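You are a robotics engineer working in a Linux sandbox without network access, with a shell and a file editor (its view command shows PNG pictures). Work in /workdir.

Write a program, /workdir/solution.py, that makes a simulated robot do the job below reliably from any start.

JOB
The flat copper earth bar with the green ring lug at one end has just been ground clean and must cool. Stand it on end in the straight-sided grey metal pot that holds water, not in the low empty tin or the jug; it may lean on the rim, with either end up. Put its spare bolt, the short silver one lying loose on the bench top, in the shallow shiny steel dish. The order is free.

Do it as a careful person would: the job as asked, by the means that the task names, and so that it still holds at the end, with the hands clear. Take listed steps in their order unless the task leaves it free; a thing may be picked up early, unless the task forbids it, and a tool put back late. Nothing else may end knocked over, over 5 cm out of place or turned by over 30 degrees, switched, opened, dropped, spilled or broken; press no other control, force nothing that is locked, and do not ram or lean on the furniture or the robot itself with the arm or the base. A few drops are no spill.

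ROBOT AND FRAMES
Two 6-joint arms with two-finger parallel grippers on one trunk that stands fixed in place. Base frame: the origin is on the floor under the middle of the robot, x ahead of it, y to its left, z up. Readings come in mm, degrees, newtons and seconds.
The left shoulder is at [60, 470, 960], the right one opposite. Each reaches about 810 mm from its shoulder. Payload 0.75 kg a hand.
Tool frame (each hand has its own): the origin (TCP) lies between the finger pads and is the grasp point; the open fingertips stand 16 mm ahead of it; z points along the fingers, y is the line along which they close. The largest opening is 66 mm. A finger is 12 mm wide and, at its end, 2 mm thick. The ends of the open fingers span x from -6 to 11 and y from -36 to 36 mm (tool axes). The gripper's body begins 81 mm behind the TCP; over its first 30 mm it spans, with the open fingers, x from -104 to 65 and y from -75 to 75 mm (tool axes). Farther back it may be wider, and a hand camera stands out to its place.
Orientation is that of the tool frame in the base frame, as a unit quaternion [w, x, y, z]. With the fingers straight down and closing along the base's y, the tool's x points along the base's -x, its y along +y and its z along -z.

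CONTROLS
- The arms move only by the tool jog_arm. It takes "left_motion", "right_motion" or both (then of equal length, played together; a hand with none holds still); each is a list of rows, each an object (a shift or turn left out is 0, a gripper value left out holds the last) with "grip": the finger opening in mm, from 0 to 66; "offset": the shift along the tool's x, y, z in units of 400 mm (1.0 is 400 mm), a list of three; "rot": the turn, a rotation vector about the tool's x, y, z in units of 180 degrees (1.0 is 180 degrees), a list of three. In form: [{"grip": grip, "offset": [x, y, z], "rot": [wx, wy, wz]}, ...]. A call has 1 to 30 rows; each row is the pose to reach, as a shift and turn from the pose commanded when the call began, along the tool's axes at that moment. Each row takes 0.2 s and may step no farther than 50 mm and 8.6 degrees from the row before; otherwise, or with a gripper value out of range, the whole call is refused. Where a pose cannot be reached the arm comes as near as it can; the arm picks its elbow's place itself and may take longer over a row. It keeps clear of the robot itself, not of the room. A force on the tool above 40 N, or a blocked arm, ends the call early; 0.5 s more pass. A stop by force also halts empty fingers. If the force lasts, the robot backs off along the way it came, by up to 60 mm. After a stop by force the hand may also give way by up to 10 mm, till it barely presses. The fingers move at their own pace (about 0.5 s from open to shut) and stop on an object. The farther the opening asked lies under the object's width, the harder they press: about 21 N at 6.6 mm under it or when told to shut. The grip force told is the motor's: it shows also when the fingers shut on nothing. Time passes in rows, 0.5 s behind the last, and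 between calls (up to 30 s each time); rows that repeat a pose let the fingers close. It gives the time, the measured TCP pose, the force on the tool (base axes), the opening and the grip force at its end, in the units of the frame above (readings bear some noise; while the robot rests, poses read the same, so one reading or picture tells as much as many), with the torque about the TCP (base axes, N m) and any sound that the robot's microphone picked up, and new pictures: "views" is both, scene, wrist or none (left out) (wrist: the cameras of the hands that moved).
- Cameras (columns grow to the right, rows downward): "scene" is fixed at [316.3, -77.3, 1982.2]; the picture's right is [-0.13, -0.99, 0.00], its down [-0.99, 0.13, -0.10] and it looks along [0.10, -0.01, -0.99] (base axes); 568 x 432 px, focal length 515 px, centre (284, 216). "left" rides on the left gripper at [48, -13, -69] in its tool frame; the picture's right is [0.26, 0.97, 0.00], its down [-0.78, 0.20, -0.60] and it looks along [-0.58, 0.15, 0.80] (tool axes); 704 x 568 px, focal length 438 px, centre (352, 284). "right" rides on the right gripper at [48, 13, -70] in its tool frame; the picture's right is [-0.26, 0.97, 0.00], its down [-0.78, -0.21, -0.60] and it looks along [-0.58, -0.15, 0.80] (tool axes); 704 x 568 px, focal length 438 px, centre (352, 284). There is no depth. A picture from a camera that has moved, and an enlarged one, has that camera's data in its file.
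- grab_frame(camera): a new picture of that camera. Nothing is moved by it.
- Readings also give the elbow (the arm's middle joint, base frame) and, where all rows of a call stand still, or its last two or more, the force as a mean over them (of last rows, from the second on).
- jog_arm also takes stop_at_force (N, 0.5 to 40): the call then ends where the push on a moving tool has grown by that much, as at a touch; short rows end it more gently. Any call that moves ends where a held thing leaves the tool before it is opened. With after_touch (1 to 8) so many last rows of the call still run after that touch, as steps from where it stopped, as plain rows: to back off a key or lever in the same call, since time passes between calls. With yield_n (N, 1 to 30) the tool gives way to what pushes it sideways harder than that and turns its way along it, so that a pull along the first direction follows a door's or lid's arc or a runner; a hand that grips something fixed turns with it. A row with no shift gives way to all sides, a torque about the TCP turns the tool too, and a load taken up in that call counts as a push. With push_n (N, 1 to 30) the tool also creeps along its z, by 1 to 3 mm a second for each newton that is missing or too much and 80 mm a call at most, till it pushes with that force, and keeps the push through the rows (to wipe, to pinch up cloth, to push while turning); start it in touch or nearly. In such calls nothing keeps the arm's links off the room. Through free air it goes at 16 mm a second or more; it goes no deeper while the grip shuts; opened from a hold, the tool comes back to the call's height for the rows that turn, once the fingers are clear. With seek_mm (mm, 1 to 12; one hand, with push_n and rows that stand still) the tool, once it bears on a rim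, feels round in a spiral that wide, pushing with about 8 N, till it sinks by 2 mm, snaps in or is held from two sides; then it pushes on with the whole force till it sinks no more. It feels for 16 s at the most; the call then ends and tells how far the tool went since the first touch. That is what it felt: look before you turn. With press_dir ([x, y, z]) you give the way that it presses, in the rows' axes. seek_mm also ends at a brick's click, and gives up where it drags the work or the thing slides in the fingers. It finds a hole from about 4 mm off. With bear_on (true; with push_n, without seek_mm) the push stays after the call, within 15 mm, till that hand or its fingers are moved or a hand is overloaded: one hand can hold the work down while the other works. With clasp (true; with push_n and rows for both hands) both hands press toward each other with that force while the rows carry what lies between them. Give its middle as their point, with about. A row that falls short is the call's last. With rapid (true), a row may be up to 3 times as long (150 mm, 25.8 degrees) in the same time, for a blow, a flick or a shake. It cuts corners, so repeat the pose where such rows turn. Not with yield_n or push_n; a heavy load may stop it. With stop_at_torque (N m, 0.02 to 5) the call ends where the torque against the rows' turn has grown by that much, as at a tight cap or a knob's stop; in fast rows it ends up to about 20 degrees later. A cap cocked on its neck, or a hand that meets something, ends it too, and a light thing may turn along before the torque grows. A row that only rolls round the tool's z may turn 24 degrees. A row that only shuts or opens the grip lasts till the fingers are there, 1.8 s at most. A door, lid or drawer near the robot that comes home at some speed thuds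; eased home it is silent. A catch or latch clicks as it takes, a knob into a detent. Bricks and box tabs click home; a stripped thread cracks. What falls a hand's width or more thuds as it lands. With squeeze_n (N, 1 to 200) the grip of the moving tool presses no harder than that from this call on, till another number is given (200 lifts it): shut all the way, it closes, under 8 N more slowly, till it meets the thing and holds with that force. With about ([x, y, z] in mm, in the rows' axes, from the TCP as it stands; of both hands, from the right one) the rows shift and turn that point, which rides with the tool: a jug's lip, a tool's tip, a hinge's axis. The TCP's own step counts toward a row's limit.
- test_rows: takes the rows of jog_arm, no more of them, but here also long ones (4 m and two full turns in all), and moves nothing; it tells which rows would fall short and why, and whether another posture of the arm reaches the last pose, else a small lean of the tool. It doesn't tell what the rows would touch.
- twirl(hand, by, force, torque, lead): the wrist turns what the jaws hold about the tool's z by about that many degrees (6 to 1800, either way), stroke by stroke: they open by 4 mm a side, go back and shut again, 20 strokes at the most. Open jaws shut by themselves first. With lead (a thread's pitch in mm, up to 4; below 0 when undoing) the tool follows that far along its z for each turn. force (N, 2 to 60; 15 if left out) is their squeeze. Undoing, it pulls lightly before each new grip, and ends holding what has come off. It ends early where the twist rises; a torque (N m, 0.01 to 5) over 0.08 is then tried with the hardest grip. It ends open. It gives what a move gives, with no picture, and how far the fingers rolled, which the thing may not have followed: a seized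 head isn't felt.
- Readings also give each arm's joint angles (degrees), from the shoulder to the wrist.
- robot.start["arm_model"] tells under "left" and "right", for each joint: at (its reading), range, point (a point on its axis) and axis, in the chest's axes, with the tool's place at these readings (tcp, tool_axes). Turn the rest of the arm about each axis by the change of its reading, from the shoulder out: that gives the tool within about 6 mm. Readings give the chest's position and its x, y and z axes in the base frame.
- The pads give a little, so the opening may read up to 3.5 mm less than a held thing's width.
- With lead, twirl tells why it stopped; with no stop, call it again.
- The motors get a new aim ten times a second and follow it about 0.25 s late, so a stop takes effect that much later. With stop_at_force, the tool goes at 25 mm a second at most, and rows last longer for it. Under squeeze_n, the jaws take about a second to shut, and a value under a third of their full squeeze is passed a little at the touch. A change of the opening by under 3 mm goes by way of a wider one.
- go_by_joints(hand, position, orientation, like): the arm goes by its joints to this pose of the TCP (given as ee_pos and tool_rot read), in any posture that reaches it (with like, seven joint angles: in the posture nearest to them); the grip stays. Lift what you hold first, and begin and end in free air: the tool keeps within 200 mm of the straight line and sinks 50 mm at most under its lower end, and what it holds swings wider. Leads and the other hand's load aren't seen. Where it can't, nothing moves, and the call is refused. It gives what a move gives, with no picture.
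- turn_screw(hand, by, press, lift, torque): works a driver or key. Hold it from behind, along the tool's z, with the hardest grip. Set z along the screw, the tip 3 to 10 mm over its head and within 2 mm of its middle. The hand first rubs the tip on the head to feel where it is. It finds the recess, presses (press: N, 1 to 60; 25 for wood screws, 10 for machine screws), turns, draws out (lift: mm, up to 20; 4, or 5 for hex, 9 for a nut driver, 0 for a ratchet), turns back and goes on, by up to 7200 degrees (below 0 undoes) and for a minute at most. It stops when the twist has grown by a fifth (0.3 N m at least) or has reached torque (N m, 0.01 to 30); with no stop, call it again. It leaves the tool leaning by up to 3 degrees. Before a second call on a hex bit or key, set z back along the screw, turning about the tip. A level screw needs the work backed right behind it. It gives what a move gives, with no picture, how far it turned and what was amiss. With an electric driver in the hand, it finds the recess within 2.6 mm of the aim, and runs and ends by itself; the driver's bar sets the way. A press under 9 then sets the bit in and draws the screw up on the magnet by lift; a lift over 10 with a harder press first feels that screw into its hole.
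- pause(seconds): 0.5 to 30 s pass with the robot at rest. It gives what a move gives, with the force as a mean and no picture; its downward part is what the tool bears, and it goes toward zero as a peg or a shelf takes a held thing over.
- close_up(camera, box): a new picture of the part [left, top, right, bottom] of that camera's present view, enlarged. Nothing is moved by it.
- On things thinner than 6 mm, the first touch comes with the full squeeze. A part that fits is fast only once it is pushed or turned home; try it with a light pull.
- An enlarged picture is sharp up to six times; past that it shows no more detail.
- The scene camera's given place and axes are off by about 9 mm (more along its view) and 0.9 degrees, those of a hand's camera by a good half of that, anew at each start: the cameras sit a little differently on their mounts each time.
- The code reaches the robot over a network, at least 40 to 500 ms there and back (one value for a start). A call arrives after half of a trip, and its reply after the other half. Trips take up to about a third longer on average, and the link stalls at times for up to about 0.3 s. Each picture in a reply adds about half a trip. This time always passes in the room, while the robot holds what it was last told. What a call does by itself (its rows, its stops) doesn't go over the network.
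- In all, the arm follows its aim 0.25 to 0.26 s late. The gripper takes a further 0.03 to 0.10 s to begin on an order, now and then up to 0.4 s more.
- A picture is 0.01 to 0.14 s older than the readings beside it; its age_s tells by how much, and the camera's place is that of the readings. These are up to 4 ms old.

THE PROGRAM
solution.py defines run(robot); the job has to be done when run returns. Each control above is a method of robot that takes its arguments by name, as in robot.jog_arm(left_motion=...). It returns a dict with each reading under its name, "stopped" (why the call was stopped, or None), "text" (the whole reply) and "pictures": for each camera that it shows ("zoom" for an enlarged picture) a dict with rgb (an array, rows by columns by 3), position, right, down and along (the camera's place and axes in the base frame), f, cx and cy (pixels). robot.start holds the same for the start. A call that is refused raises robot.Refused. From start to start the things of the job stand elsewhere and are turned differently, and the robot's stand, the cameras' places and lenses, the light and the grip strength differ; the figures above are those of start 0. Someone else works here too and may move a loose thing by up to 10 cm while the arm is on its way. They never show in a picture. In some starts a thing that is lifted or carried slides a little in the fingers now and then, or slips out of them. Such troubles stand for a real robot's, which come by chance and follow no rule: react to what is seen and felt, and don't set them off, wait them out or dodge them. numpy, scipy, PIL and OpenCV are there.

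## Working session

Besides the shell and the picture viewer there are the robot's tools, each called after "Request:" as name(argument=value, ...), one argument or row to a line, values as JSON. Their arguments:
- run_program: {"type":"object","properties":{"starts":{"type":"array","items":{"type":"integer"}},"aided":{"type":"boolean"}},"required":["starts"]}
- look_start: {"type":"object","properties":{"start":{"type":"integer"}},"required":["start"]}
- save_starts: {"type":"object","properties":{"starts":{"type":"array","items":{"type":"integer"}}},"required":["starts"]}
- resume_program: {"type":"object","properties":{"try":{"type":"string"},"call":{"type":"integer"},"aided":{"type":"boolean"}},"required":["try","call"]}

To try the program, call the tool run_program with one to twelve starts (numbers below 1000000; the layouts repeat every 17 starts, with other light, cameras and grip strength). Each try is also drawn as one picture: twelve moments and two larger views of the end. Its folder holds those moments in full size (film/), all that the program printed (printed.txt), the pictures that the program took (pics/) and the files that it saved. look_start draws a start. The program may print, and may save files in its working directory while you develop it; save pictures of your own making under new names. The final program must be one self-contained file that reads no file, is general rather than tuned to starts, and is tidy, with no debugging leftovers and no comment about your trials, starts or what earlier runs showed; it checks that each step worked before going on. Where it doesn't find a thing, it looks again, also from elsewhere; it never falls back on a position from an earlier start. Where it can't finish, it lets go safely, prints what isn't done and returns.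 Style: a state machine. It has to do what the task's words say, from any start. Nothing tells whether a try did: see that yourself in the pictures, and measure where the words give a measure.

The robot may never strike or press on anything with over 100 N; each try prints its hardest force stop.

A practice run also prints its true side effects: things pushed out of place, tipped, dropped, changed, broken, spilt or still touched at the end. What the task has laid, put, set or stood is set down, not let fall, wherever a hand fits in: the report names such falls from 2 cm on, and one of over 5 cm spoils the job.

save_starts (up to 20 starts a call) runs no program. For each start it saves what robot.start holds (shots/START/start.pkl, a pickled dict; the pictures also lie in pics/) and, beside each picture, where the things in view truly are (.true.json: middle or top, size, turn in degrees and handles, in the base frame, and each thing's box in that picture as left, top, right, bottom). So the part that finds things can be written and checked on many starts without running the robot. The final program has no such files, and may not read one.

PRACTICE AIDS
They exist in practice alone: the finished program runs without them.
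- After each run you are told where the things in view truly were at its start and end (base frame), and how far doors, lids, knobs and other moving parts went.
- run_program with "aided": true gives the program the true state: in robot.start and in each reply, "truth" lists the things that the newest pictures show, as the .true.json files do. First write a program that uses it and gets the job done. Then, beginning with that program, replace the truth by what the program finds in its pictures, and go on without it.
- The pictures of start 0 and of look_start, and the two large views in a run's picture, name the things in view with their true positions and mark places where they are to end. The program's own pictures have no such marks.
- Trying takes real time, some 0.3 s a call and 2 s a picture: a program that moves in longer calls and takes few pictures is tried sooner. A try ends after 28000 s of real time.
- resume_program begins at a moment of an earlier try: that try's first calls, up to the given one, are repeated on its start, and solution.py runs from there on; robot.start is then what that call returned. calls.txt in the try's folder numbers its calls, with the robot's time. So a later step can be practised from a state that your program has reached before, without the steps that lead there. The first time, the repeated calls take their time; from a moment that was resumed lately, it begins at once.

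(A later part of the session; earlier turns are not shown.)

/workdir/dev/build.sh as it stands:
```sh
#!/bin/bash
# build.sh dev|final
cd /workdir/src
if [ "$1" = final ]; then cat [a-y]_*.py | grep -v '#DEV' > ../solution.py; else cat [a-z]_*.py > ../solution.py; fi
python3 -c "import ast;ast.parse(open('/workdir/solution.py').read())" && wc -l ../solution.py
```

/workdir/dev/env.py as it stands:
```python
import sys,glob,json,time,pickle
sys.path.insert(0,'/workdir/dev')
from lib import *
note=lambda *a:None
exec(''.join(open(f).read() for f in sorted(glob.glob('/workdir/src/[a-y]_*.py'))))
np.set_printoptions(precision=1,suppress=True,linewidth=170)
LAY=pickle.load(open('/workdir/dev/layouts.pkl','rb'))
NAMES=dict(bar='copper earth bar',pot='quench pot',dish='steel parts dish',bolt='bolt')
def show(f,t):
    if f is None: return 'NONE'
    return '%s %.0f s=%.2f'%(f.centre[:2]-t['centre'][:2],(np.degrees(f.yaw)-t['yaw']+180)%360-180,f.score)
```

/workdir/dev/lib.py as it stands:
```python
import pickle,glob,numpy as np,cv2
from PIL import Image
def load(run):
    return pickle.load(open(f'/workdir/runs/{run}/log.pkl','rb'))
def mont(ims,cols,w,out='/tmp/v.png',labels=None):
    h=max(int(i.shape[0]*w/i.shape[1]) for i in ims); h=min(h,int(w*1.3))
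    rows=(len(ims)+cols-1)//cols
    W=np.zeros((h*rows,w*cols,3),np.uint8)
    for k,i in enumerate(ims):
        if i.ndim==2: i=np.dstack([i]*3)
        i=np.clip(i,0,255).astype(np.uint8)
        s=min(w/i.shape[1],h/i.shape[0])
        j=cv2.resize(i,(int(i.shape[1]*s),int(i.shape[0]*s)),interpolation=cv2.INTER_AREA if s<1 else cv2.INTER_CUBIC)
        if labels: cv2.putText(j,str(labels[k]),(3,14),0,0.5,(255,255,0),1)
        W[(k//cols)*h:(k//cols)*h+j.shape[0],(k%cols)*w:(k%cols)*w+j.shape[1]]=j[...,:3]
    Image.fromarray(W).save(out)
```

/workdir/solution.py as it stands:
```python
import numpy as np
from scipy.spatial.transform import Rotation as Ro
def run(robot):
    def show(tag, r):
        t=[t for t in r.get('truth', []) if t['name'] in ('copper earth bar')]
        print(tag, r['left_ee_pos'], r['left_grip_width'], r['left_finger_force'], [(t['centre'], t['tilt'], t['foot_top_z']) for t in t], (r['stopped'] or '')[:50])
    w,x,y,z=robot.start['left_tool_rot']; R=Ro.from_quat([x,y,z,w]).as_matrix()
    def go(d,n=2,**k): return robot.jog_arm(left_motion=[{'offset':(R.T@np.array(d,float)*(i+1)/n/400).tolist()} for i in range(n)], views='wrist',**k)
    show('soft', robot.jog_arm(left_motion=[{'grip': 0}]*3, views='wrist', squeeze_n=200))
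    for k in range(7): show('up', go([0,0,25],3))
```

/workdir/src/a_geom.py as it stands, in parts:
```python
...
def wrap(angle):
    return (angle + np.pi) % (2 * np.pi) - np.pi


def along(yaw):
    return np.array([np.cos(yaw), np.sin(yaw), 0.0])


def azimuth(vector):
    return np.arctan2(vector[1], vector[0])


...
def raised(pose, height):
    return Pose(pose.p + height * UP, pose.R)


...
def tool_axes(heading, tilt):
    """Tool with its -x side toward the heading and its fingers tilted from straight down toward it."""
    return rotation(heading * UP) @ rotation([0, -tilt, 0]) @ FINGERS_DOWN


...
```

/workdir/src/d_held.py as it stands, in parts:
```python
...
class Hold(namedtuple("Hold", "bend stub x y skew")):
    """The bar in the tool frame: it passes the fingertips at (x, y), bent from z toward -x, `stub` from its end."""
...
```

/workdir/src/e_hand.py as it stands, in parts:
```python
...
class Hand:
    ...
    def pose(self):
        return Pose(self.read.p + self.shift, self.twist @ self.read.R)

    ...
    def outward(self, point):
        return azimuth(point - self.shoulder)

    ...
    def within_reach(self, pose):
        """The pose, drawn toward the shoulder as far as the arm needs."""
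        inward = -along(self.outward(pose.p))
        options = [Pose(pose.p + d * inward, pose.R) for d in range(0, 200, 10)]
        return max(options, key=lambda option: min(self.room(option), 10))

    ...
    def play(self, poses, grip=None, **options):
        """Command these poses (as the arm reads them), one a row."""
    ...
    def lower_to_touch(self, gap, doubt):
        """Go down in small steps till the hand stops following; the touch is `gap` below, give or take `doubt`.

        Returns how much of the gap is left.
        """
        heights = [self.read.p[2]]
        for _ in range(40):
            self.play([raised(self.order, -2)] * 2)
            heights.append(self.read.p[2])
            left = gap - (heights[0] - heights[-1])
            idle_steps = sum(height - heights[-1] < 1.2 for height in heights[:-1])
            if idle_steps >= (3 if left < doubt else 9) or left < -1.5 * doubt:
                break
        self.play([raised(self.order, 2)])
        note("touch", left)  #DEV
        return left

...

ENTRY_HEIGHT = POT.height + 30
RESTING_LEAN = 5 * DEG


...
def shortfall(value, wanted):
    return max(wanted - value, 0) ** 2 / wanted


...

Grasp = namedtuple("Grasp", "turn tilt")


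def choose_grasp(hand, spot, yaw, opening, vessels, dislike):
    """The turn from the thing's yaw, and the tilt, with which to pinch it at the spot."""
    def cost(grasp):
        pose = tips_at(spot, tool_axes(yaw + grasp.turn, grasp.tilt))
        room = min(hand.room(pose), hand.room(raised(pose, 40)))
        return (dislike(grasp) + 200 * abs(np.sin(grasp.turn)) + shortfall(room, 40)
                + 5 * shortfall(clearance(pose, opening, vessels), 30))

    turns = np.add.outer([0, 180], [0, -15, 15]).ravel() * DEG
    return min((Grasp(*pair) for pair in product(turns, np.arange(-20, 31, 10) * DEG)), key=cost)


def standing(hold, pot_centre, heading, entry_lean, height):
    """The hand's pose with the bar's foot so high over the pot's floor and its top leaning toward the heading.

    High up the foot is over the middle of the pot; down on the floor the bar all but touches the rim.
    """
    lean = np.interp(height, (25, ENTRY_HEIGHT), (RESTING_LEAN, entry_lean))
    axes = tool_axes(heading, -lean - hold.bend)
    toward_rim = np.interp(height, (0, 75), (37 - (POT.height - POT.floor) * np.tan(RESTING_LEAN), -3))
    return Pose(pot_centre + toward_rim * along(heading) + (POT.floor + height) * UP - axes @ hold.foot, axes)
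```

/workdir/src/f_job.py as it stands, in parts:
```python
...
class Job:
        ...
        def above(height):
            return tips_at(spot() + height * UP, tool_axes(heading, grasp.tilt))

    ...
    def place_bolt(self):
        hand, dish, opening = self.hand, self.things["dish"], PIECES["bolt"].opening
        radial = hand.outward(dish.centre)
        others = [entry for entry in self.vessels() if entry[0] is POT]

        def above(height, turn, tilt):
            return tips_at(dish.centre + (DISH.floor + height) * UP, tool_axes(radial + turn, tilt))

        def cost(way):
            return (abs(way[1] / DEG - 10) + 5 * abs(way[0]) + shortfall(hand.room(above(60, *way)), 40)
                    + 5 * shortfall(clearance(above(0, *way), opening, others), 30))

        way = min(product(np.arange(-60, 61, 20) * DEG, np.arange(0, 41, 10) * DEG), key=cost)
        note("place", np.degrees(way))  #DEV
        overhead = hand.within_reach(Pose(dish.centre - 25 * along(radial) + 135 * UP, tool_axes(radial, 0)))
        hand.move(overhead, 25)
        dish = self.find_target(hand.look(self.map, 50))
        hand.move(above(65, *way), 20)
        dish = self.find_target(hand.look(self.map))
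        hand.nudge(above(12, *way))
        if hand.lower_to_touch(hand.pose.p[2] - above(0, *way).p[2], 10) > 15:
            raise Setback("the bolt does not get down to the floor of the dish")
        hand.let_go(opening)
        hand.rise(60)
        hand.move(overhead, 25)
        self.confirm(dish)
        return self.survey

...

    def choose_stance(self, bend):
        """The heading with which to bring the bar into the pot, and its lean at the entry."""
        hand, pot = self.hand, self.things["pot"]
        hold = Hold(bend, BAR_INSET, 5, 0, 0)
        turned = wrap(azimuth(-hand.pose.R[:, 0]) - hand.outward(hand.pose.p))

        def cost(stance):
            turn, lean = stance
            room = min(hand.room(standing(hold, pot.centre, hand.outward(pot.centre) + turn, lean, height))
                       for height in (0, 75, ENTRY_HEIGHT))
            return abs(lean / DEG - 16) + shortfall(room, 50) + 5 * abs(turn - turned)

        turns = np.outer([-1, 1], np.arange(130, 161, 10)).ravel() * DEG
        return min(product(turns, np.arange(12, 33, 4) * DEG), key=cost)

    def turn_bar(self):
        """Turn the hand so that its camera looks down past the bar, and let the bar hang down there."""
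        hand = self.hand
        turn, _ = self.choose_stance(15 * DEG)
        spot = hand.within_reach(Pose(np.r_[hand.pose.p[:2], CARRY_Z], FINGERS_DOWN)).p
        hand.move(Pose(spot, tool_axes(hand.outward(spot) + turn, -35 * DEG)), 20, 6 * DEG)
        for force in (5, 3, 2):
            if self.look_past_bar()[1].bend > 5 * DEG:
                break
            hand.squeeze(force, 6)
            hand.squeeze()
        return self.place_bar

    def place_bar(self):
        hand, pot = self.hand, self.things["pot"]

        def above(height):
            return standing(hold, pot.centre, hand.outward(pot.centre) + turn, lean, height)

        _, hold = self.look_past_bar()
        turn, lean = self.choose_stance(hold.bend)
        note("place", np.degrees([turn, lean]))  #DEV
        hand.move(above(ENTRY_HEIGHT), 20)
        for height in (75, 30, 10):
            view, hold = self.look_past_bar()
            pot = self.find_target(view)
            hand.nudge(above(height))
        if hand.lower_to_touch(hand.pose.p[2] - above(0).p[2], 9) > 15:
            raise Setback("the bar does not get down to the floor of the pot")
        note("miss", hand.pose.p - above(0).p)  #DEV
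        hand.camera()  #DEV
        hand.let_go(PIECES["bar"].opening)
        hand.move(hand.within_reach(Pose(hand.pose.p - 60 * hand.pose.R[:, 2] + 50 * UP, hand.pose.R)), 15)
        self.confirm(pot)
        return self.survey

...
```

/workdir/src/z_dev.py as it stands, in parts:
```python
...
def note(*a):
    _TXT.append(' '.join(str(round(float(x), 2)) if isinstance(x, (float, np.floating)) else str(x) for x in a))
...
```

```bash
cd /workdir/src; python3 - <<'E'
def rep(a,b):
    global s
    assert s.count(a)==1,(s.count(a),a)
    s=s.replace(a,b)
s=open('e_hand.py').read()
rep('''        self.play([raised(self.order, 2)])
''','''        self.play([raised(self.order, 2 * idle_steps + 1)] * 2)
''')
rep('''        """Go down in small steps till the hand stops following; the touch is `gap` below, give or take `doubt`.

        Returns how much of the gap is left.
        """''','''        """Go down in small steps till the hand stops following, then take the pressure off.

        The touch is expected `gap` below, give or take `doubt`. Returns how much of the gap is left.
        """''')
rep('''ENTRY_HEIGHT = POT.height + 30
RESTING_LEAN = 5 * DEG
''','''ENTRY_HEIGHT = POT.height + 38
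Grasp = namedtuple("Grasp", "turn tilt")
Stance = namedtuple("Stance", "turn entry_lean final_lean")
''')
rep('''Grasp = namedtuple("Grasp", "turn tilt")


def choose_grasp''','''def choose_grasp''')
a=s.index('def standing(')
s=s[:a]+'''def standing(hand, hold, pot, stance, height):
    """The hand's pose with the bar's foot so high over the pot's floor and its top leaning toward the arm.

    High up the foot is over the middle of the pot; low down the bar all but touches the rim.
    """
    heading = hand.outward(pot.centre) + stance.turn
    lean = np.interp(height, (30, ENTRY_HEIGHT), (stance.final_lean, stance.entry_lean))
    axes = tool_axes(heading, -lean - hold.bend)
    toward_rim = np.interp(height, (30, 75), (38 - (POT.height - POT.floor) * np.tan(stance.final_lean), 0))
    return Pose(pot.centre + toward_rim * along(heading) + (POT.floor + height) * UP - axes @ hold.foot, axes)


def choose_stance(hand, pot, bend):
    """From which side and at what lean to bring the bar into the pot: as upright as the arm's reach allows."""
    hold = Hold(bend, BAR_INSET, 5, 0, 0)
    present_turn = wrap(azimuth(-hand.pose.R[:, 0]) - hand.outward(hand.pose.p))

    def cost(stance):
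        room = min(hand.room(standing(hand, hold, pot, stance, height)) for height in (0, 30, 75, ENTRY_HEIGHT))
        return (abs(stance.entry_lean / DEG - 16) + 2 * stance.final_lean / DEG + shortfall(room, 50)
                + 5 * abs(stance.turn - present_turn))

    options = product(np.outer([-1, 1], np.arange(130, 161, 10)).ravel(), np.arange(16, 41, 4), (5, 20, 30))
    return min((Stance(*np.radians(option)) for option in options), key=cost)


'''
open('e_hand.py','w').write(s)
s=open('f_job.py').read()
a=s.index('    def choose_stance'); b=s.index('    def turn_bar')
s=s[:a]+s[b:]
rep("turn, _ = self.choose_stance(15 * DEG)",'turn = choose_stance(hand, self.things["pot"], 12 * DEG).turn')
rep("standing(hold, pot.centre, hand.outward(pot.centre) + turn, lean, height)","standing(hand, hold, pot, stance, height)")
rep('''        turn, lean = self.choose_stance(hold.bend)
        note("place", np.degrees([turn, lean]))  #DEV''','''        stance = choose_stance(hand, pot, hold.bend)
        note("place", np.degrees(stance), round(hand.room(above(30))))  #DEV''')
rep('''        overhead = hand.within_reach(Pose(dish.centre - 25 * along(radial) + 135 * UP, tool_axes(radial, 0)))
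''','''        axes = tool_axes(radial + way[0], way[1] - 10 * DEG)
        overhead = hand.within_reach(Pose(dish.centre + axes @ [25, 0, -135], axes))
''')
open('f_job.py','w').write(s)
E
../dev/build.sh dev; cat > /workdir/dev/s.sh <<'E'
#!/bin/bash
python3 /workdir/dev/sum.py $@ | grep -v "^back_off" | sed -E 's/SETBACK (.{30}).*/SETBACK \1/; s/bolt_in_dish/BD/g; s/bar_in_pot/BP/g' | cut -c1-300
E
chmod +x /workdir/dev/s.sh
```

```text
1168 ../solution.py
```

Request:
run_program(
  starts=[43,45,49,52,53,58,59,63],
  aided=true,
)

```text
start 43: the program ran to its end; ended at 215 s after 99 calls; force stops 0; side effects: none; picture: runs/018_start43/film.png
truly, at the start (base frame, mm): copper earth bar middle [461.0, 348.0, 862.0], turned -65.0 degrees; quench pot middle [507.0, 187.0, 910.0], turned 86.0 degrees; bolt middle [423.0, -267.0, 868.0], turned -120.0 degrees; steel parts dish middle [435.0, -39.0, 881.0], turned 156.0 degrees
truly, at the end (base frame, mm): copper earth bar middle [468.0, 192.0, 949.0], turned -9.0 degrees; quench pot middle [507.0, 187.0, 910.0], turned 86.0 degrees; bolt middle [436.0, -41.0, 882.0], turned -132.0 degrees; steel parts dish middle [435.0, -39.0, 881.0], turned 156.0 degrees; vice jaw middle [357.0, -535.0, 930.0], slid to 0.0 (shut 0.0, open 80.0); vice screw bar middle [283.0, -535.0, 906.0], turned to 0.0 degrees (shut 0.0, open 200.0)
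truly, parts that move: vice jaw slides from 0 (shut) to 80 (open) mm: 0 at the start, 0 to 0 on the way, 0 at the end; vice screw bar turns from 0 (shut) to 200 (open) degrees: 0 at the start, 0 to 0 on the way, 0 at the end; rag drawer slides from 0 (shut) to 320 (open) mm: 0 at the start, 0 to 0 on the way, 0 at the end; tool drawer slides from 0 (shut) to 320 (open) mm: 0 at the start, 0 to 0 on the way, 0 at the end; grinder drawer slides from 0 (shut) to 320 (open) mm: 0 at the start, 0 to 0 on the way, 0 at the end
pick_bolt: the bolt is not where it was
The bolt is in the dish.
The bar is in the pot.

start 45: the program ran to its end; ended at 152 s after 73 calls; force stops 0; side effects: bolt was dropped, not set down; bolt was let fall 9 cm into its place; picture: runs/018_start45/film.png
truly, at the start (base frame, mm): copper earth bar middle [433.0, 237.0, 862.0], turned 140.0 degrees; quench pot middle [379.0, 43.0, 910.0], turned 89.0 degrees; bolt middle [422.0, -375.0, 868.0], turned 22.0 degrees; steel parts dish middle [368.0, -223.0, 881.0], turned -127.0 degrees; stone cover middle [325.0, 667.0, 975.0], turned to 0.0 degrees (shut 0.0, open 85.0); plaited rope middle [471.0, 758.0, 971.0]; sanding block middle [575.0, -175.0, 875.0], turned -32.0 degrees; plaited rope middle [582.0, 684.0, 949.0]; plaited rope middle [500.0, 785.0, 986.0]; plaited rope middle [476.0, 804.0, 982.0]; steel base plate middle [610.0, -295.0, 865.0], turned -90.0 degrees; bit case lid middle [581.0, 763.0, 991.0], turned to -0.0 degrees (shut 0.0, open 110.0); upturned wooden box middle [509.0, 779.0, 910.0], turned -90.0 degrees; pliers handle middle [575.0, 779.0, 1004.0], turned to 0.0 degrees (shut 0.0, open 30.0); bit case middle [579.0, 763.0, 973.0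], turned -82.0 degrees
truly, at the end (base frame, mm): copper earth bar middle [349.0, 66.0, 949.0], turned -32.0 degrees; quench pot middle [379.0, 43.0, 910.0], turned 89.0 degrees; bolt middle [355.0, -232.0, 880.0], turned -89.0 degrees; steel parts dish middle [368.0, -223.0, 881.0], turned -127.0 degrees; stone cover middle [325.0, 667.0, 975.0], turned to 0.0 degrees (shut 0.0, open 85.0); vice jaw middle [258.0, -685.0, 930.0], slid to 0.0 (shut 0.0, open 80.0); vice screw bar middle [183.0, -685.0, 906.0], turned to 0.0 degrees (shut 0.0, open 200.0); plaited rope middle [582.0, 684.0, 949.0]; upturned wooden box middle [509.0, 779.0, 910.0], turned -90.0 degrees
truly, parts that move: stone cover turns from 0 (shut) to 85 (open) degrees: 0 at the start, 0 to 0 on the way, 0 at the end; bit case lid turns from 0 (shut) to 110 (open) degrees: -0 at the start, -0 to -0 on the way, -0 at the end; pliers handle turns from 0 (shut) to 30 (open) degrees: 0 at the start, 0 to 0 on the way, 0 at the end; vice jaw slides from 0 (shut) to 80 (open) mm: 0 at the start, 0 to 0 on the way, 0 at the end; vice screw bar turns from 0 (shut) to 200 (open) degrees: 0 at the start, 0 to 0 on the way, 0 at the end; rag drawer slides from 0 (shut) to 320 (open) mm: 0 at the start, 0 to 0 on the way, 0 at the end; jack release valve turns from 0 (shut) to 180 (open) degrees: 0 at the start, 0 to 0 on the way, 0 at the end; jack pump lever turns from -8 (shut) to 40 (open) degrees: -0 at the start, -0 to -0 on the way, -0 at the end
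place_bolt: the bolt has slipped out of the fingers
back_off: the right arm was stopped: stopped in row 1 (right hand): the held thing left the tool; the commanded pose is now the measured one
The bolt is in the dish.
The bar is in the pot.

start 49: the program ran to its end; ended at 266 s after 135 calls; force stops 0; side effects: none; picture: runs/018_start49/film.png
truly, at the start (base frame, mm): copper earth bar middle [530.0, 173.0, 862.0], turned -109.0 degrees; quench pot middle [467.0, 4.0, 910.0], turned 146.0 degrees; bolt middle [419.0, -411.0, 868.0], turned -83.0 degrees; steel parts dish middle [492.0, -175.0, 881.0], turned 81.0 degrees
truly, at the end (base frame, mm): copper earth bar middle [453.0, 9.0, 930.0], turned -24.0 degrees; quench pot middle [467.0, 4.0, 910.0], turned 146.0 degrees; bolt middle [492.0, -177.0, 882.0], turned -146.0 degrees; steel parts dish middle [492.0, -175.0, 881.0], turned 81.0 degrees; vice jaw middle [357.0, -635.0, 930.0], slid to 0.0 (shut 0.0, open 80.0); vice screw bar middle [283.0, -635.0, 906.0], turned to 0.0 degrees (shut 0.0, open 200.0)
truly, parts that move: vice jaw slides from 0 (shut) to 80 (open) mm: 0 at the start, 0 to 0 on the way, 0 at the end; vice screw bar turns from 0 (shut) to 200 (open) degrees: 0 at the start, 0 to 0 on the way, 0 at the end; rag drawer slides from 0 (shut) to 320 (open) mm: 0 at the start, 0 to 0 on the way, 0 at the end; tool drawer slides from 0 (shut) to 320 (open) mm: 0 at the start, 0 to 0 on the way, 0 at the end; jack release valve turns from 0 (shut) to 180 (open) degrees: 0 at the start, 0 to 0 on the way, 0 at the end
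pick_bolt: the bolt has slipped out of the fingers
back_off: the right arm was stopped: stopped in row 2 (right hand): the held thing left the tool; the commanded pose is now the measured one
pick_bolt: the bolt has slipped out of the fingers
back_off: the right arm was stopped: stopped in row 2 (right hand): the held thing left the tool; the commanded pose is now the measured one
The bolt is in the dish.
The bar is in the pot.

start 52: the program ran to its end; ended at 191 s after 99 calls; force stops 0; side effects: none; picture: runs/018_start52/film.png
truly, at the start (base frame, mm): copper earth bar middle [564.0, 330.0, 862.0], turned -16.0 degrees; quench pot middle [562.0, 137.0, 910.0], turned -164.0 degrees; bolt middle [442.0, -196.0, 868.0], turned 171.0 degrees; steel parts dish middle [508.0, -70.0, 881.0], turned -27.0 degrees
truly, at the end (base frame, mm): copper earth bar middle [524.0, 147.0, 949.0], turned -9.0 degrees; quench pot middle [562.0, 137.0, 910.0], turned -164.0 degrees; bolt middle [504.0, -69.0, 882.0], turned -137.0 degrees; steel parts dish middle [508.0, -70.0, 881.0], turned -27.0 degrees; vice screw bar middle [333.0, -535.0, 906.0], turned to 0.0 degrees (shut 0.0, open 200.0); vice jaw middle [407.0, -535.0, 930.0], slid to 0.0 (shut 0.0, open 80.0)
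truly, parts that move: rag drawer slides from 0 (shut) to 320 (open) mm: 0 at the start, 0 to 0 on the way, 0 at the end; tool drawer slides from 0 (shut) to 320 (open) mm: 0 at the start, 0 to 0 on the way, 0 at the end; vice screw bar turns from 0 (shut) to 200 (open) degrees: 0 at the start, 0 to 0 on the way, 0 at the end; vice jaw slides from 0 (shut) to 80 (open) mm: 0 at the start, 0 to 0 on the way, 0 at the end
The bolt is in the dish.
The bar is in the pot.

start 53: the program ran to its end; ended at 234 s after 128 calls; force stops 0; side effects: none; picture: runs/018_start53/film.png
truly, at the start (base frame, mm): copper earth bar middle [486.0, 226.0, 862.0], turned 2.0 degrees; quench pot middle [549.0, 103.0, 910.0], turned -175.0 degrees; bolt middle [482.0, -366.0, 868.0], turned 81.0 degrees; steel parts dish middle [470.0, -163.0, 881.0], turned -37.0 degrees
truly, at the end (base frame, mm): copper earth bar middle [529.0, 137.0, 949.0], turned -76.0 degrees; quench pot middle [549.0, 103.0, 910.0], turned -175.0 degrees; bolt middle [473.0, -159.0, 880.0], turned -146.0 degrees; steel parts dish middle [470.0, -163.0, 881.0], turned -37.0 degrees; vice jaw middle [358.0, -585.0, 930.0], slid to 0.0 (shut 0.0, open 80.0); vice screw bar middle [283.0, -585.0, 906.0], turned to 0.0 degrees (shut 0.0, open 200.0)
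truly, parts that move: vice jaw slides from 0 (shut) to 80 (open) mm: 0 at the start, 0 to 0 on the way, 0 at the end; vice screw bar turns from 0 (shut) to 200 (open) degrees: 0 at the start, 0 to 0 on the way, 0 at the end; rag drawer slides from 0 (shut) to 320 (open) mm: 0 at the start, 0 to 0 on the way, 0 at the end; tool drawer slides from 0 (shut) to 320 (open) mm: 0 at the start, 0 to 0 on the way, 0 at the end
pick_bolt: the bolt has slipped out of the fingers
back_off: the right arm was stopped: stopped in row 3 (right hand): the held thing left the tool; the commanded pose is now the measured one
pick_bolt: the bolt has slipped out of the fingers
The bolt is in the dish.
The bar is in the pot.

start 58: the program ran to its end; ended at 197 s after 101 calls; force stops 0; side effects: none; picture: runs/018_start58/film.png
truly, at the start (base frame, mm): copper earth bar middle [365.0, 197.0, 862.0], turned 36.0 degrees; quench pot middle [363.0, 6.0, 910.0], turned -161.0 degrees; bolt middle [509.0, -392.0, 868.0], turned -102.0 degrees; steel parts dish middle [465.0, -148.0, 881.0], turned -177.0 degrees; sanding block middle [625.0, -125.0, 875.0], turned -32.0 degrees; tool drawer middle [483.0, 37.0, 753.0], slid to 0.0 (shut 0.0, open 320.0)
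truly, at the end (base frame, mm): copper earth bar middle [351.0, 44.0, 949.0], turned -74.0 degrees; quench pot middle [363.0, 6.0, 910.0], turned -161.0 degrees; bolt middle [460.0, -154.0, 882.0], turned -143.0 degrees; steel parts dish middle [465.0, -148.0, 881.0], turned -177.0 degrees; vice jaw middle [307.0, -635.0, 930.0], slid to 0.0 (shut 0.0, open 80.0); vice screw bar middle [233.0, -635.0, 906.0], turned to 0.0 degrees (shut 0.0, open 200.0)
truly, parts that move: tool drawer slides from 0 (shut) to 320 (open) mm: 0 at the start, 0 to 0 on the way, 0 at the end; vice jaw slides from 0 (shut) to 80 (open) mm: 0 at the start, 0 to 0 on the way, 0 at the end; vice screw bar turns from 0 (shut) to 200 (open) degrees: 0 at the start, 0 to 0 on the way, 0 at the end; rag drawer slides from 0 (shut) to 320 (open) mm: 0 at the start, 0 to 0 on the way, 0 at the end; grinder drawer slides from 0 (shut) to 320 (open) mm: 0 at the start, 0 to 0 on the way, 0 at the end
pick_bar: the bar is not where it was
The bolt is in the dish.
The bar is in the pot.

start 59: the program ran to its end; ended at 183 s after 91 calls; force stops 0; side effects: none; picture: runs/018_start59/film.png
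truly, at the start (base frame, mm): copper earth bar middle [385.0, 432.0, 862.0], turned 77.0 degrees; quench pot middle [374.0, 223.0, 910.0], turned 55.0 degrees; bolt middle [399.0, -288.0, 868.0], turned -80.0 degrees; steel parts dish middle [407.0, -32.0, 881.0], turned 59.0 degrees; sanding block middle [625.0, -25.0, 875.0], turned -32.0 degrees
truly, at the end (base frame, mm): copper earth bar middle [371.0, 262.0, 949.0], turned -60.0 degrees; quench pot middle [374.0, 223.0, 910.0], turned 55.0 degrees; bolt middle [409.0, -35.0, 882.0], turned -127.0 degrees; steel parts dish middle [407.0, -32.0, 881.0], turned 60.0 degrees; vice jaw middle [308.0, -535.0, 930.0], slid to 0.0 (shut 0.0, open 80.0); vice screw bar middle [233.0, -535.0, 906.0], turned to 0.0 degrees (shut 0.0, open 200.0)
truly, parts that move: vice jaw slides from 0 (shut) to 80 (open) mm: 0 at the start, 0 to 0 on the way, 0 at the end; vice screw bar turns from 0 (shut) to 200 (open) degrees: 0 at the start, 0 to 0 on the way, 0 at the end; rag drawer slides from 0 (shut) to 320 (open) mm: 0 at the start, 0 to 0 on the way, 0 at the end; tool drawer slides from 0 (shut) to 320 (open) mm: 0 at the start, 0 to 0 on the way, 0 at the end; grinder drawer slides from 0 (shut) to 320 (open) mm: 0 at the start, 0 to 0 on the way, 0 at the end; stone cover turns from 0 (shut) to 85 (open) degrees: 0 at the start, 0 to 0 on the way, 0 at the end
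The bolt is in the dish.
The bar is in the pot.

start 63: the program ran to its end; ended at 206 s after 106 calls; force stops 0; side effects: none; picture: runs/018_start63/film.png
truly, at the start (base frame, mm): copper earth bar middle [406.0, 261.0, 862.0], turned 31.0 degrees; quench pot middle [513.0, 94.0, 910.0], turned 82.0 degrees; bolt middle [437.0, -371.0, 868.0], turned -73.0 degrees; steel parts dish middle [416.0, -124.0, 881.0], turned -34.0 degrees; tool drawer middle [483.0, 87.0, 753.0], slid to 0.0 (shut 0.0, open 320.0); sanding block middle [625.0, -75.0, 875.0], turned -32.0 degrees
truly, at the end (base frame, mm): copper earth bar middle [493.0, 128.0, 949.0], turned -61.0 degrees; quench pot middle [513.0, 94.0, 910.0], turned 82.0 degrees; bolt middle [412.0, -129.0, 882.0], turned -135.0 degrees; steel parts dish middle [416.0, -124.0, 881.0], turned -34.0 degrees; vice jaw middle [307.0, -585.0, 930.0], slid to 0.0 (shut 0.0, open 80.0); vice screw bar middle [233.0, -585.0, 906.0], turned to 0.0 degrees (shut 0.0, open 200.0)
truly, parts that move: tool drawer slides from 0 (shut) to 320 (open) mm: 0 at the start, 0 to 0 on the way, 0 at the end; vice jaw slides from 0 (shut) to 80 (open) mm: 0 at the start, 0 to 0 on the way, 0 at the end; vice screw bar turns from 0 (shut) to 200 (open) degrees: 0 at the start, 0 to 0 on the way, 0 at the end; rag drawer slides from 0 (shut) to 320 (open) mm: 0 at the start, 0 to 0 on the way, 0 at the end
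pick_bar: the bar has slipped out of the fingers
The bolt is in the dish.
The bar is in the pot.
```

```bash
cd /workdir; f(){ sed -E "s/ +/ /g; s/ q=\[[^]]*\]//; s/\['stops so far[^]]*N'\]//" | cut -c1-125; }; for s in 45 49 53; do echo "## $s"; awk '/== pick_bar/{exit} {print}' runs/018_start$s/trace.txt | grep -E -B2 -A5 "^touch" | grep -vE "^(find|mount|==|bolt_in|--|look)" | f; done; python3 - <<'E'
exec(open('/workdir/dev/env.py').read())
for r in ('018_start45','018_start49','018_start53'):
    L=load(r); prev=None; out=[]
    for i,(n,o) in enumerate(L):
        if isinstance(o,dict) and 'truth' in o:
            t=[(tuple(int(x) for x in t['centre']),int(t['yaw']),t['tilt'],int(t['foot_top_z'][0])) for t in o['truth'] if t['name']=='bolt']
            if t and t!=prev: out.append(f'{i}:{t[0]}'); prev=t
    print(r,' '.join(out))
E
```

```text
## 45
 [22] r t=36 p=[ 430.8 -360. 879.9] lag=[2.4 2.1 9.9] F=[1.3, -1.6, 21.4] w=27.8 
 [23] r t=37 p=[ 430.5 -360.1 880. ] lag=[2.1 2. 3. ] F=[-1.4, 0.3, 3.2] w=27.8 
touch 2.61
 [24] r t=39 p=[ 429.8 -359.7 880.2] lag=[1.4 2.4 3.2] F=[-2.2, -0.4, 2.5] w=8.5 
 [25] r t=41 p=[ 426.6 -359.3 966.7] lag=[ -3.2 0.4 -13.5] F=[1.0, 1.9, -10.1] w=8.5 
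place [ 0. 10.]
 [26] r t=43 p=[ 351.1 -228.1 995.6] lag=[-1.9 -3.1 0.6] F=[-11.0, -9.2, -5.4] w=0.0 
## 49
 [24] r t=51 p=[ 427.4 -386.3 880.2] lag=[1. 1. 8.8] F=[-5.2, -3.0, 18.2] w=27.1 
 [25] r t=52 p=[ 426.8 -386.3 880.5] lag=[0.4 1. 2.1] F=[-6.9, -2.2, 2.0] w=28.0 
touch 2.92
 [26] r t=54 p=[ 426.9 -385.7 880.5] lag=[0.5 1.6 2.1] F=[-1.5, -1.2, 5.0] w=8.6 
 [27] r t=56 p=[ 425.1 -383.9 966.5] lag=[ -1.8 1.8 -14. ] F=[0.4, 0.7, -9.4] w=0.1 
SETBACK the bolt has slipped out of the fingers
 [28] r t=57 p=[ 425.6 -384. 974.2] lag=[0. 0. 0.] F=[3.8, 0.2, 6.2] w=0.1 ['stopped in row 2 (right hand): the held thing le
 [52] r t=92 p=[ 429.8 -386.6 880.3] lag=[0.8 1.2 6.6] F=[-1.8, -1.7, 22.3] w=28.8 
 [53] r t=93 p=[ 429.2 -386.9 880.7] lag=[0.2 0.9 0. ] F=[-7.6, -0.2, 5.1] w=27.8 
touch 3.0
 [54] r t=95 p=[ 428.6 -387. 880.7] lag=[-0.4 0.8 0. ] F=[-10.4, -1.2, 4.8] w=8.5 
 [55] r t=97 p=[ 426.1 -387.4 966.4] lag=[ -2.5 -0.4 -14.3] F=[0.9, 0.4, -9.4] w=0.0 
SETBACK the bolt has slipped out of the fingers
 [56] r t=98 p=[ 427.1 -387.6 970.7] lag=[0. 0. 0.] F=[5.1, 0.9, 5.4] w=0.0 ['stopped in row 2 (right hand): the held thing l
 [79] r t=131 p=[ 429.9 -386.8 880.3] lag=[ 2.2 -1.1 8. ] F=[-1.1, -3.3, 21.5] w=28.9 
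 [80] r t=132 p=[ 429.4 -386.7 880.5] lag=[ 1.7 -1. 1.2] F=[-2.6, -2.2, 7.2] w=28.0 
touch 3.02
 [81] r t=134 p=[ 429.1 -386.4 880.7] lag=[ 1.4 -0.7 1.4] F=[-2.3, -0.4, 5.7] w=8.7 
 [82] r t=135 p=[ 427.8 -386.6 964.4] lag=[ -1.3 -0.2 -16.3] F=[0.9, 0.3, -10.0] w=8.7 
place [ 0. 10.]
 [83] r t=138 p=[ 477.8 -181.5 989.7] lag=[-3.4 -1.7 -5.3] F=[-17.2, -12.0, -5.9] w=8.7 
 [97] r t=155 p=[ 508.4 -158.3 895.4] lag=[1.4 0.6 6.7] F=[4.4, 3.5, 12.0] w=8.7 
 [98] r t=156 p=[ 508.2 -158.4 895.6] lag=[ 1.2 0.5 -0.1] F=[-4.4, -3.3, 1.9] w=8.7 
touch 5.08
 [99] r t=158 p=[ 508.3 -158.6 895.8] lag=[1.3 0.3 0.1] F=[-3.6, -3.3, -0.6] w=27.5 
 [100] r t=160 p=[ 505.6 -160.9 928.4] lag=[ -2.7 -2.3 -27.4] F=[0.3, -0.1, -8.9] w=27.5 
 [101] r t=161 p=[ 478.9 -179.7 971.4] lag=[ -2.3 0.1 -23.6] F=[-0.8, -1.1, -8.2] w=27.5 
 [102] pic ['right'] [('bolt', [492.0, -177.0, 882.0], -146.0, 1, [873.0, 890.0])]
## 53
 [23] r t=42 p=[ 485.3 -370.4 880.3] lag=[ 1.2 1.7 10. ] F=[2.2, 1.4, 18.8] w=29.1 
 [24] r t=43 p=[ 485. -370.3 880.5] lag=[0.9 1.8 3.2] F=[3.9, 0.2, 10.3] w=29.0 
touch 3.01
 [25] r t=45 p=[ 483.3 -369.6 880.3] lag=[-0.8 2.5 3. ] F=[2.7, 0.3, 11.6] w=9.0 
 [26] r t=46 p=[ 480.4 -368.5 964.1] lag=[ -2.9 1.1 -16.2] F=[0.0, 0.1, -8.0] w=0.0 
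SETBACK the bolt has slipped out of the fingers
 [27] r t=48 p=[ 482.1 -367.6 978.3] lag=[0. 0. 0.] F=[6.3, 2.2, 4.7] w=0.0 ['stopped in row 3 (right hand): the held thing l
 [50] r t=78 p=[ 456.8 -351.2 880.2] lag=[ 1.2 -2.2 8.3] F=[2.4, 1.5, 20.2] w=26.4 
 [51] r t=79 p=[ 456.3 -351. 880.5] lag=[ 0.7 -2. 1.6] F=[-4.1, -1.1, 6.3] w=27.2 
touch 2.84
 [52] r t=80 p=[ 456.8 -350.7 880.6] lag=[ 1.2 -1.7 1.7] F=[2.0, 0.4, 6.6] w=8.6 
 [53] r t=82 p=[ 455.2 -351.9 962.5] lag=[0. 0. 0.] F=[6.9, 3.6, 4.7] w=0.0 ['stopped in row 6 (right hand): the held thing l
SETBACK the bolt has slipped out of the fingers
 [54] r t=84 p=[ 455.5 -351.6 1035.7] lag=[ 0.3 0.3 -14.3] F=[-0.5, 0.2, -7.6] w=0.0 
 [76] r t=114 p=[ 447.6 -353.1 880.3] lag=[ 2.2 -2. 8.9] F=[7.3, 3.0, 19.1] w=28.3 
 [77] r t=114 p=[ 447.1 -352.9 880.5] lag=[ 1.7 -1.8 2.1] F=[2.3, -1.0, 6.5] w=27.9 
touch 3.0
 [78] r t=116 p=[ 446. -352.4 880.4] lag=[ 0.6 -1.3 2. ] F=[-4.0, -1.2, 3.7] w=8.7 
 [79] r t=118 p=[ 443.2 -353.5 965.4] lag=[ -2.8 -1.1 -15. ] F=[0.0, 0.3, -8.3] w=8.7 
place [ 0. 10.]
 [80] r t=122 p=[ 455.5 -176.3 992.6] lag=[-1.1 -3.9 -2.4] F=[-14.5, -11.8, -5.5] w=8.7 
 [92] r t=135 p=[ 483.3 -149.4 899. ] lag=[1.9 0.8 9.9] F=[6.2, 6.7, 15.4] w=8.7 
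 [93] r t=136 p=[ 483.2 -149.4 899.1] lag=[1.8 0.8 3. ] F=[-3.4, -1.5, 4.9] w=8.7 
touch 8.68
 [94] r t=137 p=[ 482.6 -150.1 897.8] lag=[1.2 0.1 1.7] F=[-0.8, 1.2, 3.6] w=27.8 
 [95] r t=139 p=[ 480.4 -153.1 933.8] lag=[ -2.2 -3. -24. ] F=[1.0, -0.2, -7.8] w=27.8 
 [96] r t=140 p=[ 455.1 -173.3 972.5] lag=[ -1.5 -0.9 -22.5] F=[-0.6, 0.4, -8.3] w=27.8 
 [97] pic ['right'] [('bolt', [473.0, -159.0, 880.0], -146.0, 120, [866.0, 894.0])]
018_start45 0:((422, -375, 868), 22, 1, 859) 24:((421, -374, 868), 23, 1, 860) 25:((418, -375, 955), 23, 2, 946) 26:((354, -232, 880), -89, 113, 866) 27:((355, -232, 880), -89, 120, 866)
018_start49 0:((419, -411, 868), -83, 1, 859) 26:((419, -411, 868), -82, 1, 859) 27:((423, -412, 867), -80, 63, 855) 28:((423, -412, 867), -79, 60, 855) 54:((422, -412, 867), -78, 61, 855) 55:((419, -412, 868), -89, 1, 859) 81:((420, -412, 868), -89, 1, 860) 82:((419, -413, 951), -89, 2, 943) 83:((460, -206, 978), -145, 10, 965) 84:((460, -206, 979), -145, 10, 966) 86:((486, -183, 941), -145, 15, 931) 87:((485, -183, 939), -145, 15, 929) 89:((490, -176, 894), -145, 14, 883) 90:((489, -176, 891), -145, 14, 881) 91:((489, -176, 888), -145, 14, 878) 92:((489, -176, 886), -145, 14, 875) 93:((489, -176, 885), -145, 14, 875) 94:((489, -176, 883), -145, 14, 873) 95:((490, -175, 882), -145, 14, 872) 96:((490, -175, 882), -145, 14, 871) 98:((490, -175, 882), -145, 14, 872) 99:((492, -177, 882), -146, 1, 873)
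018_start53 0:((482, -366, 868), 81, 1, 859) 25:((479, -365, 868), 82, 1, 859) 26:((454, -347, 866), 72, 114, 852) 27:((454, -347, 866), 73, 120, 852) 52:((455, -347, 866), 73, 119, 852) 53:((447, -349, 866), 70, 120, 852) 78:((445, -348, 866), 70, 119, 852) 79:((441, -349, 950), 70, 122, 935) 80:((442, -188, 976), -146, 124, 964) 81:((442, -187, 976), -146, 124, 964) 83:((468, -166, 935), -146, 123, 919) 84:((468, -166, 935), -146, 123, 918) 86:((471, -160, 884), -146, 123, 868) 87:((471, -160, 882), -146, 123, 866) 88:((472, -160, 882), -146, 123, 866) 89:((472, -160, 880), -146, 123, 866) 91:((472, -159, 880), -146, 123, 866) 92:((473, -159, 880), -146, 121, 866) 94:((473, -159, 880), -146, 120, 866)
```

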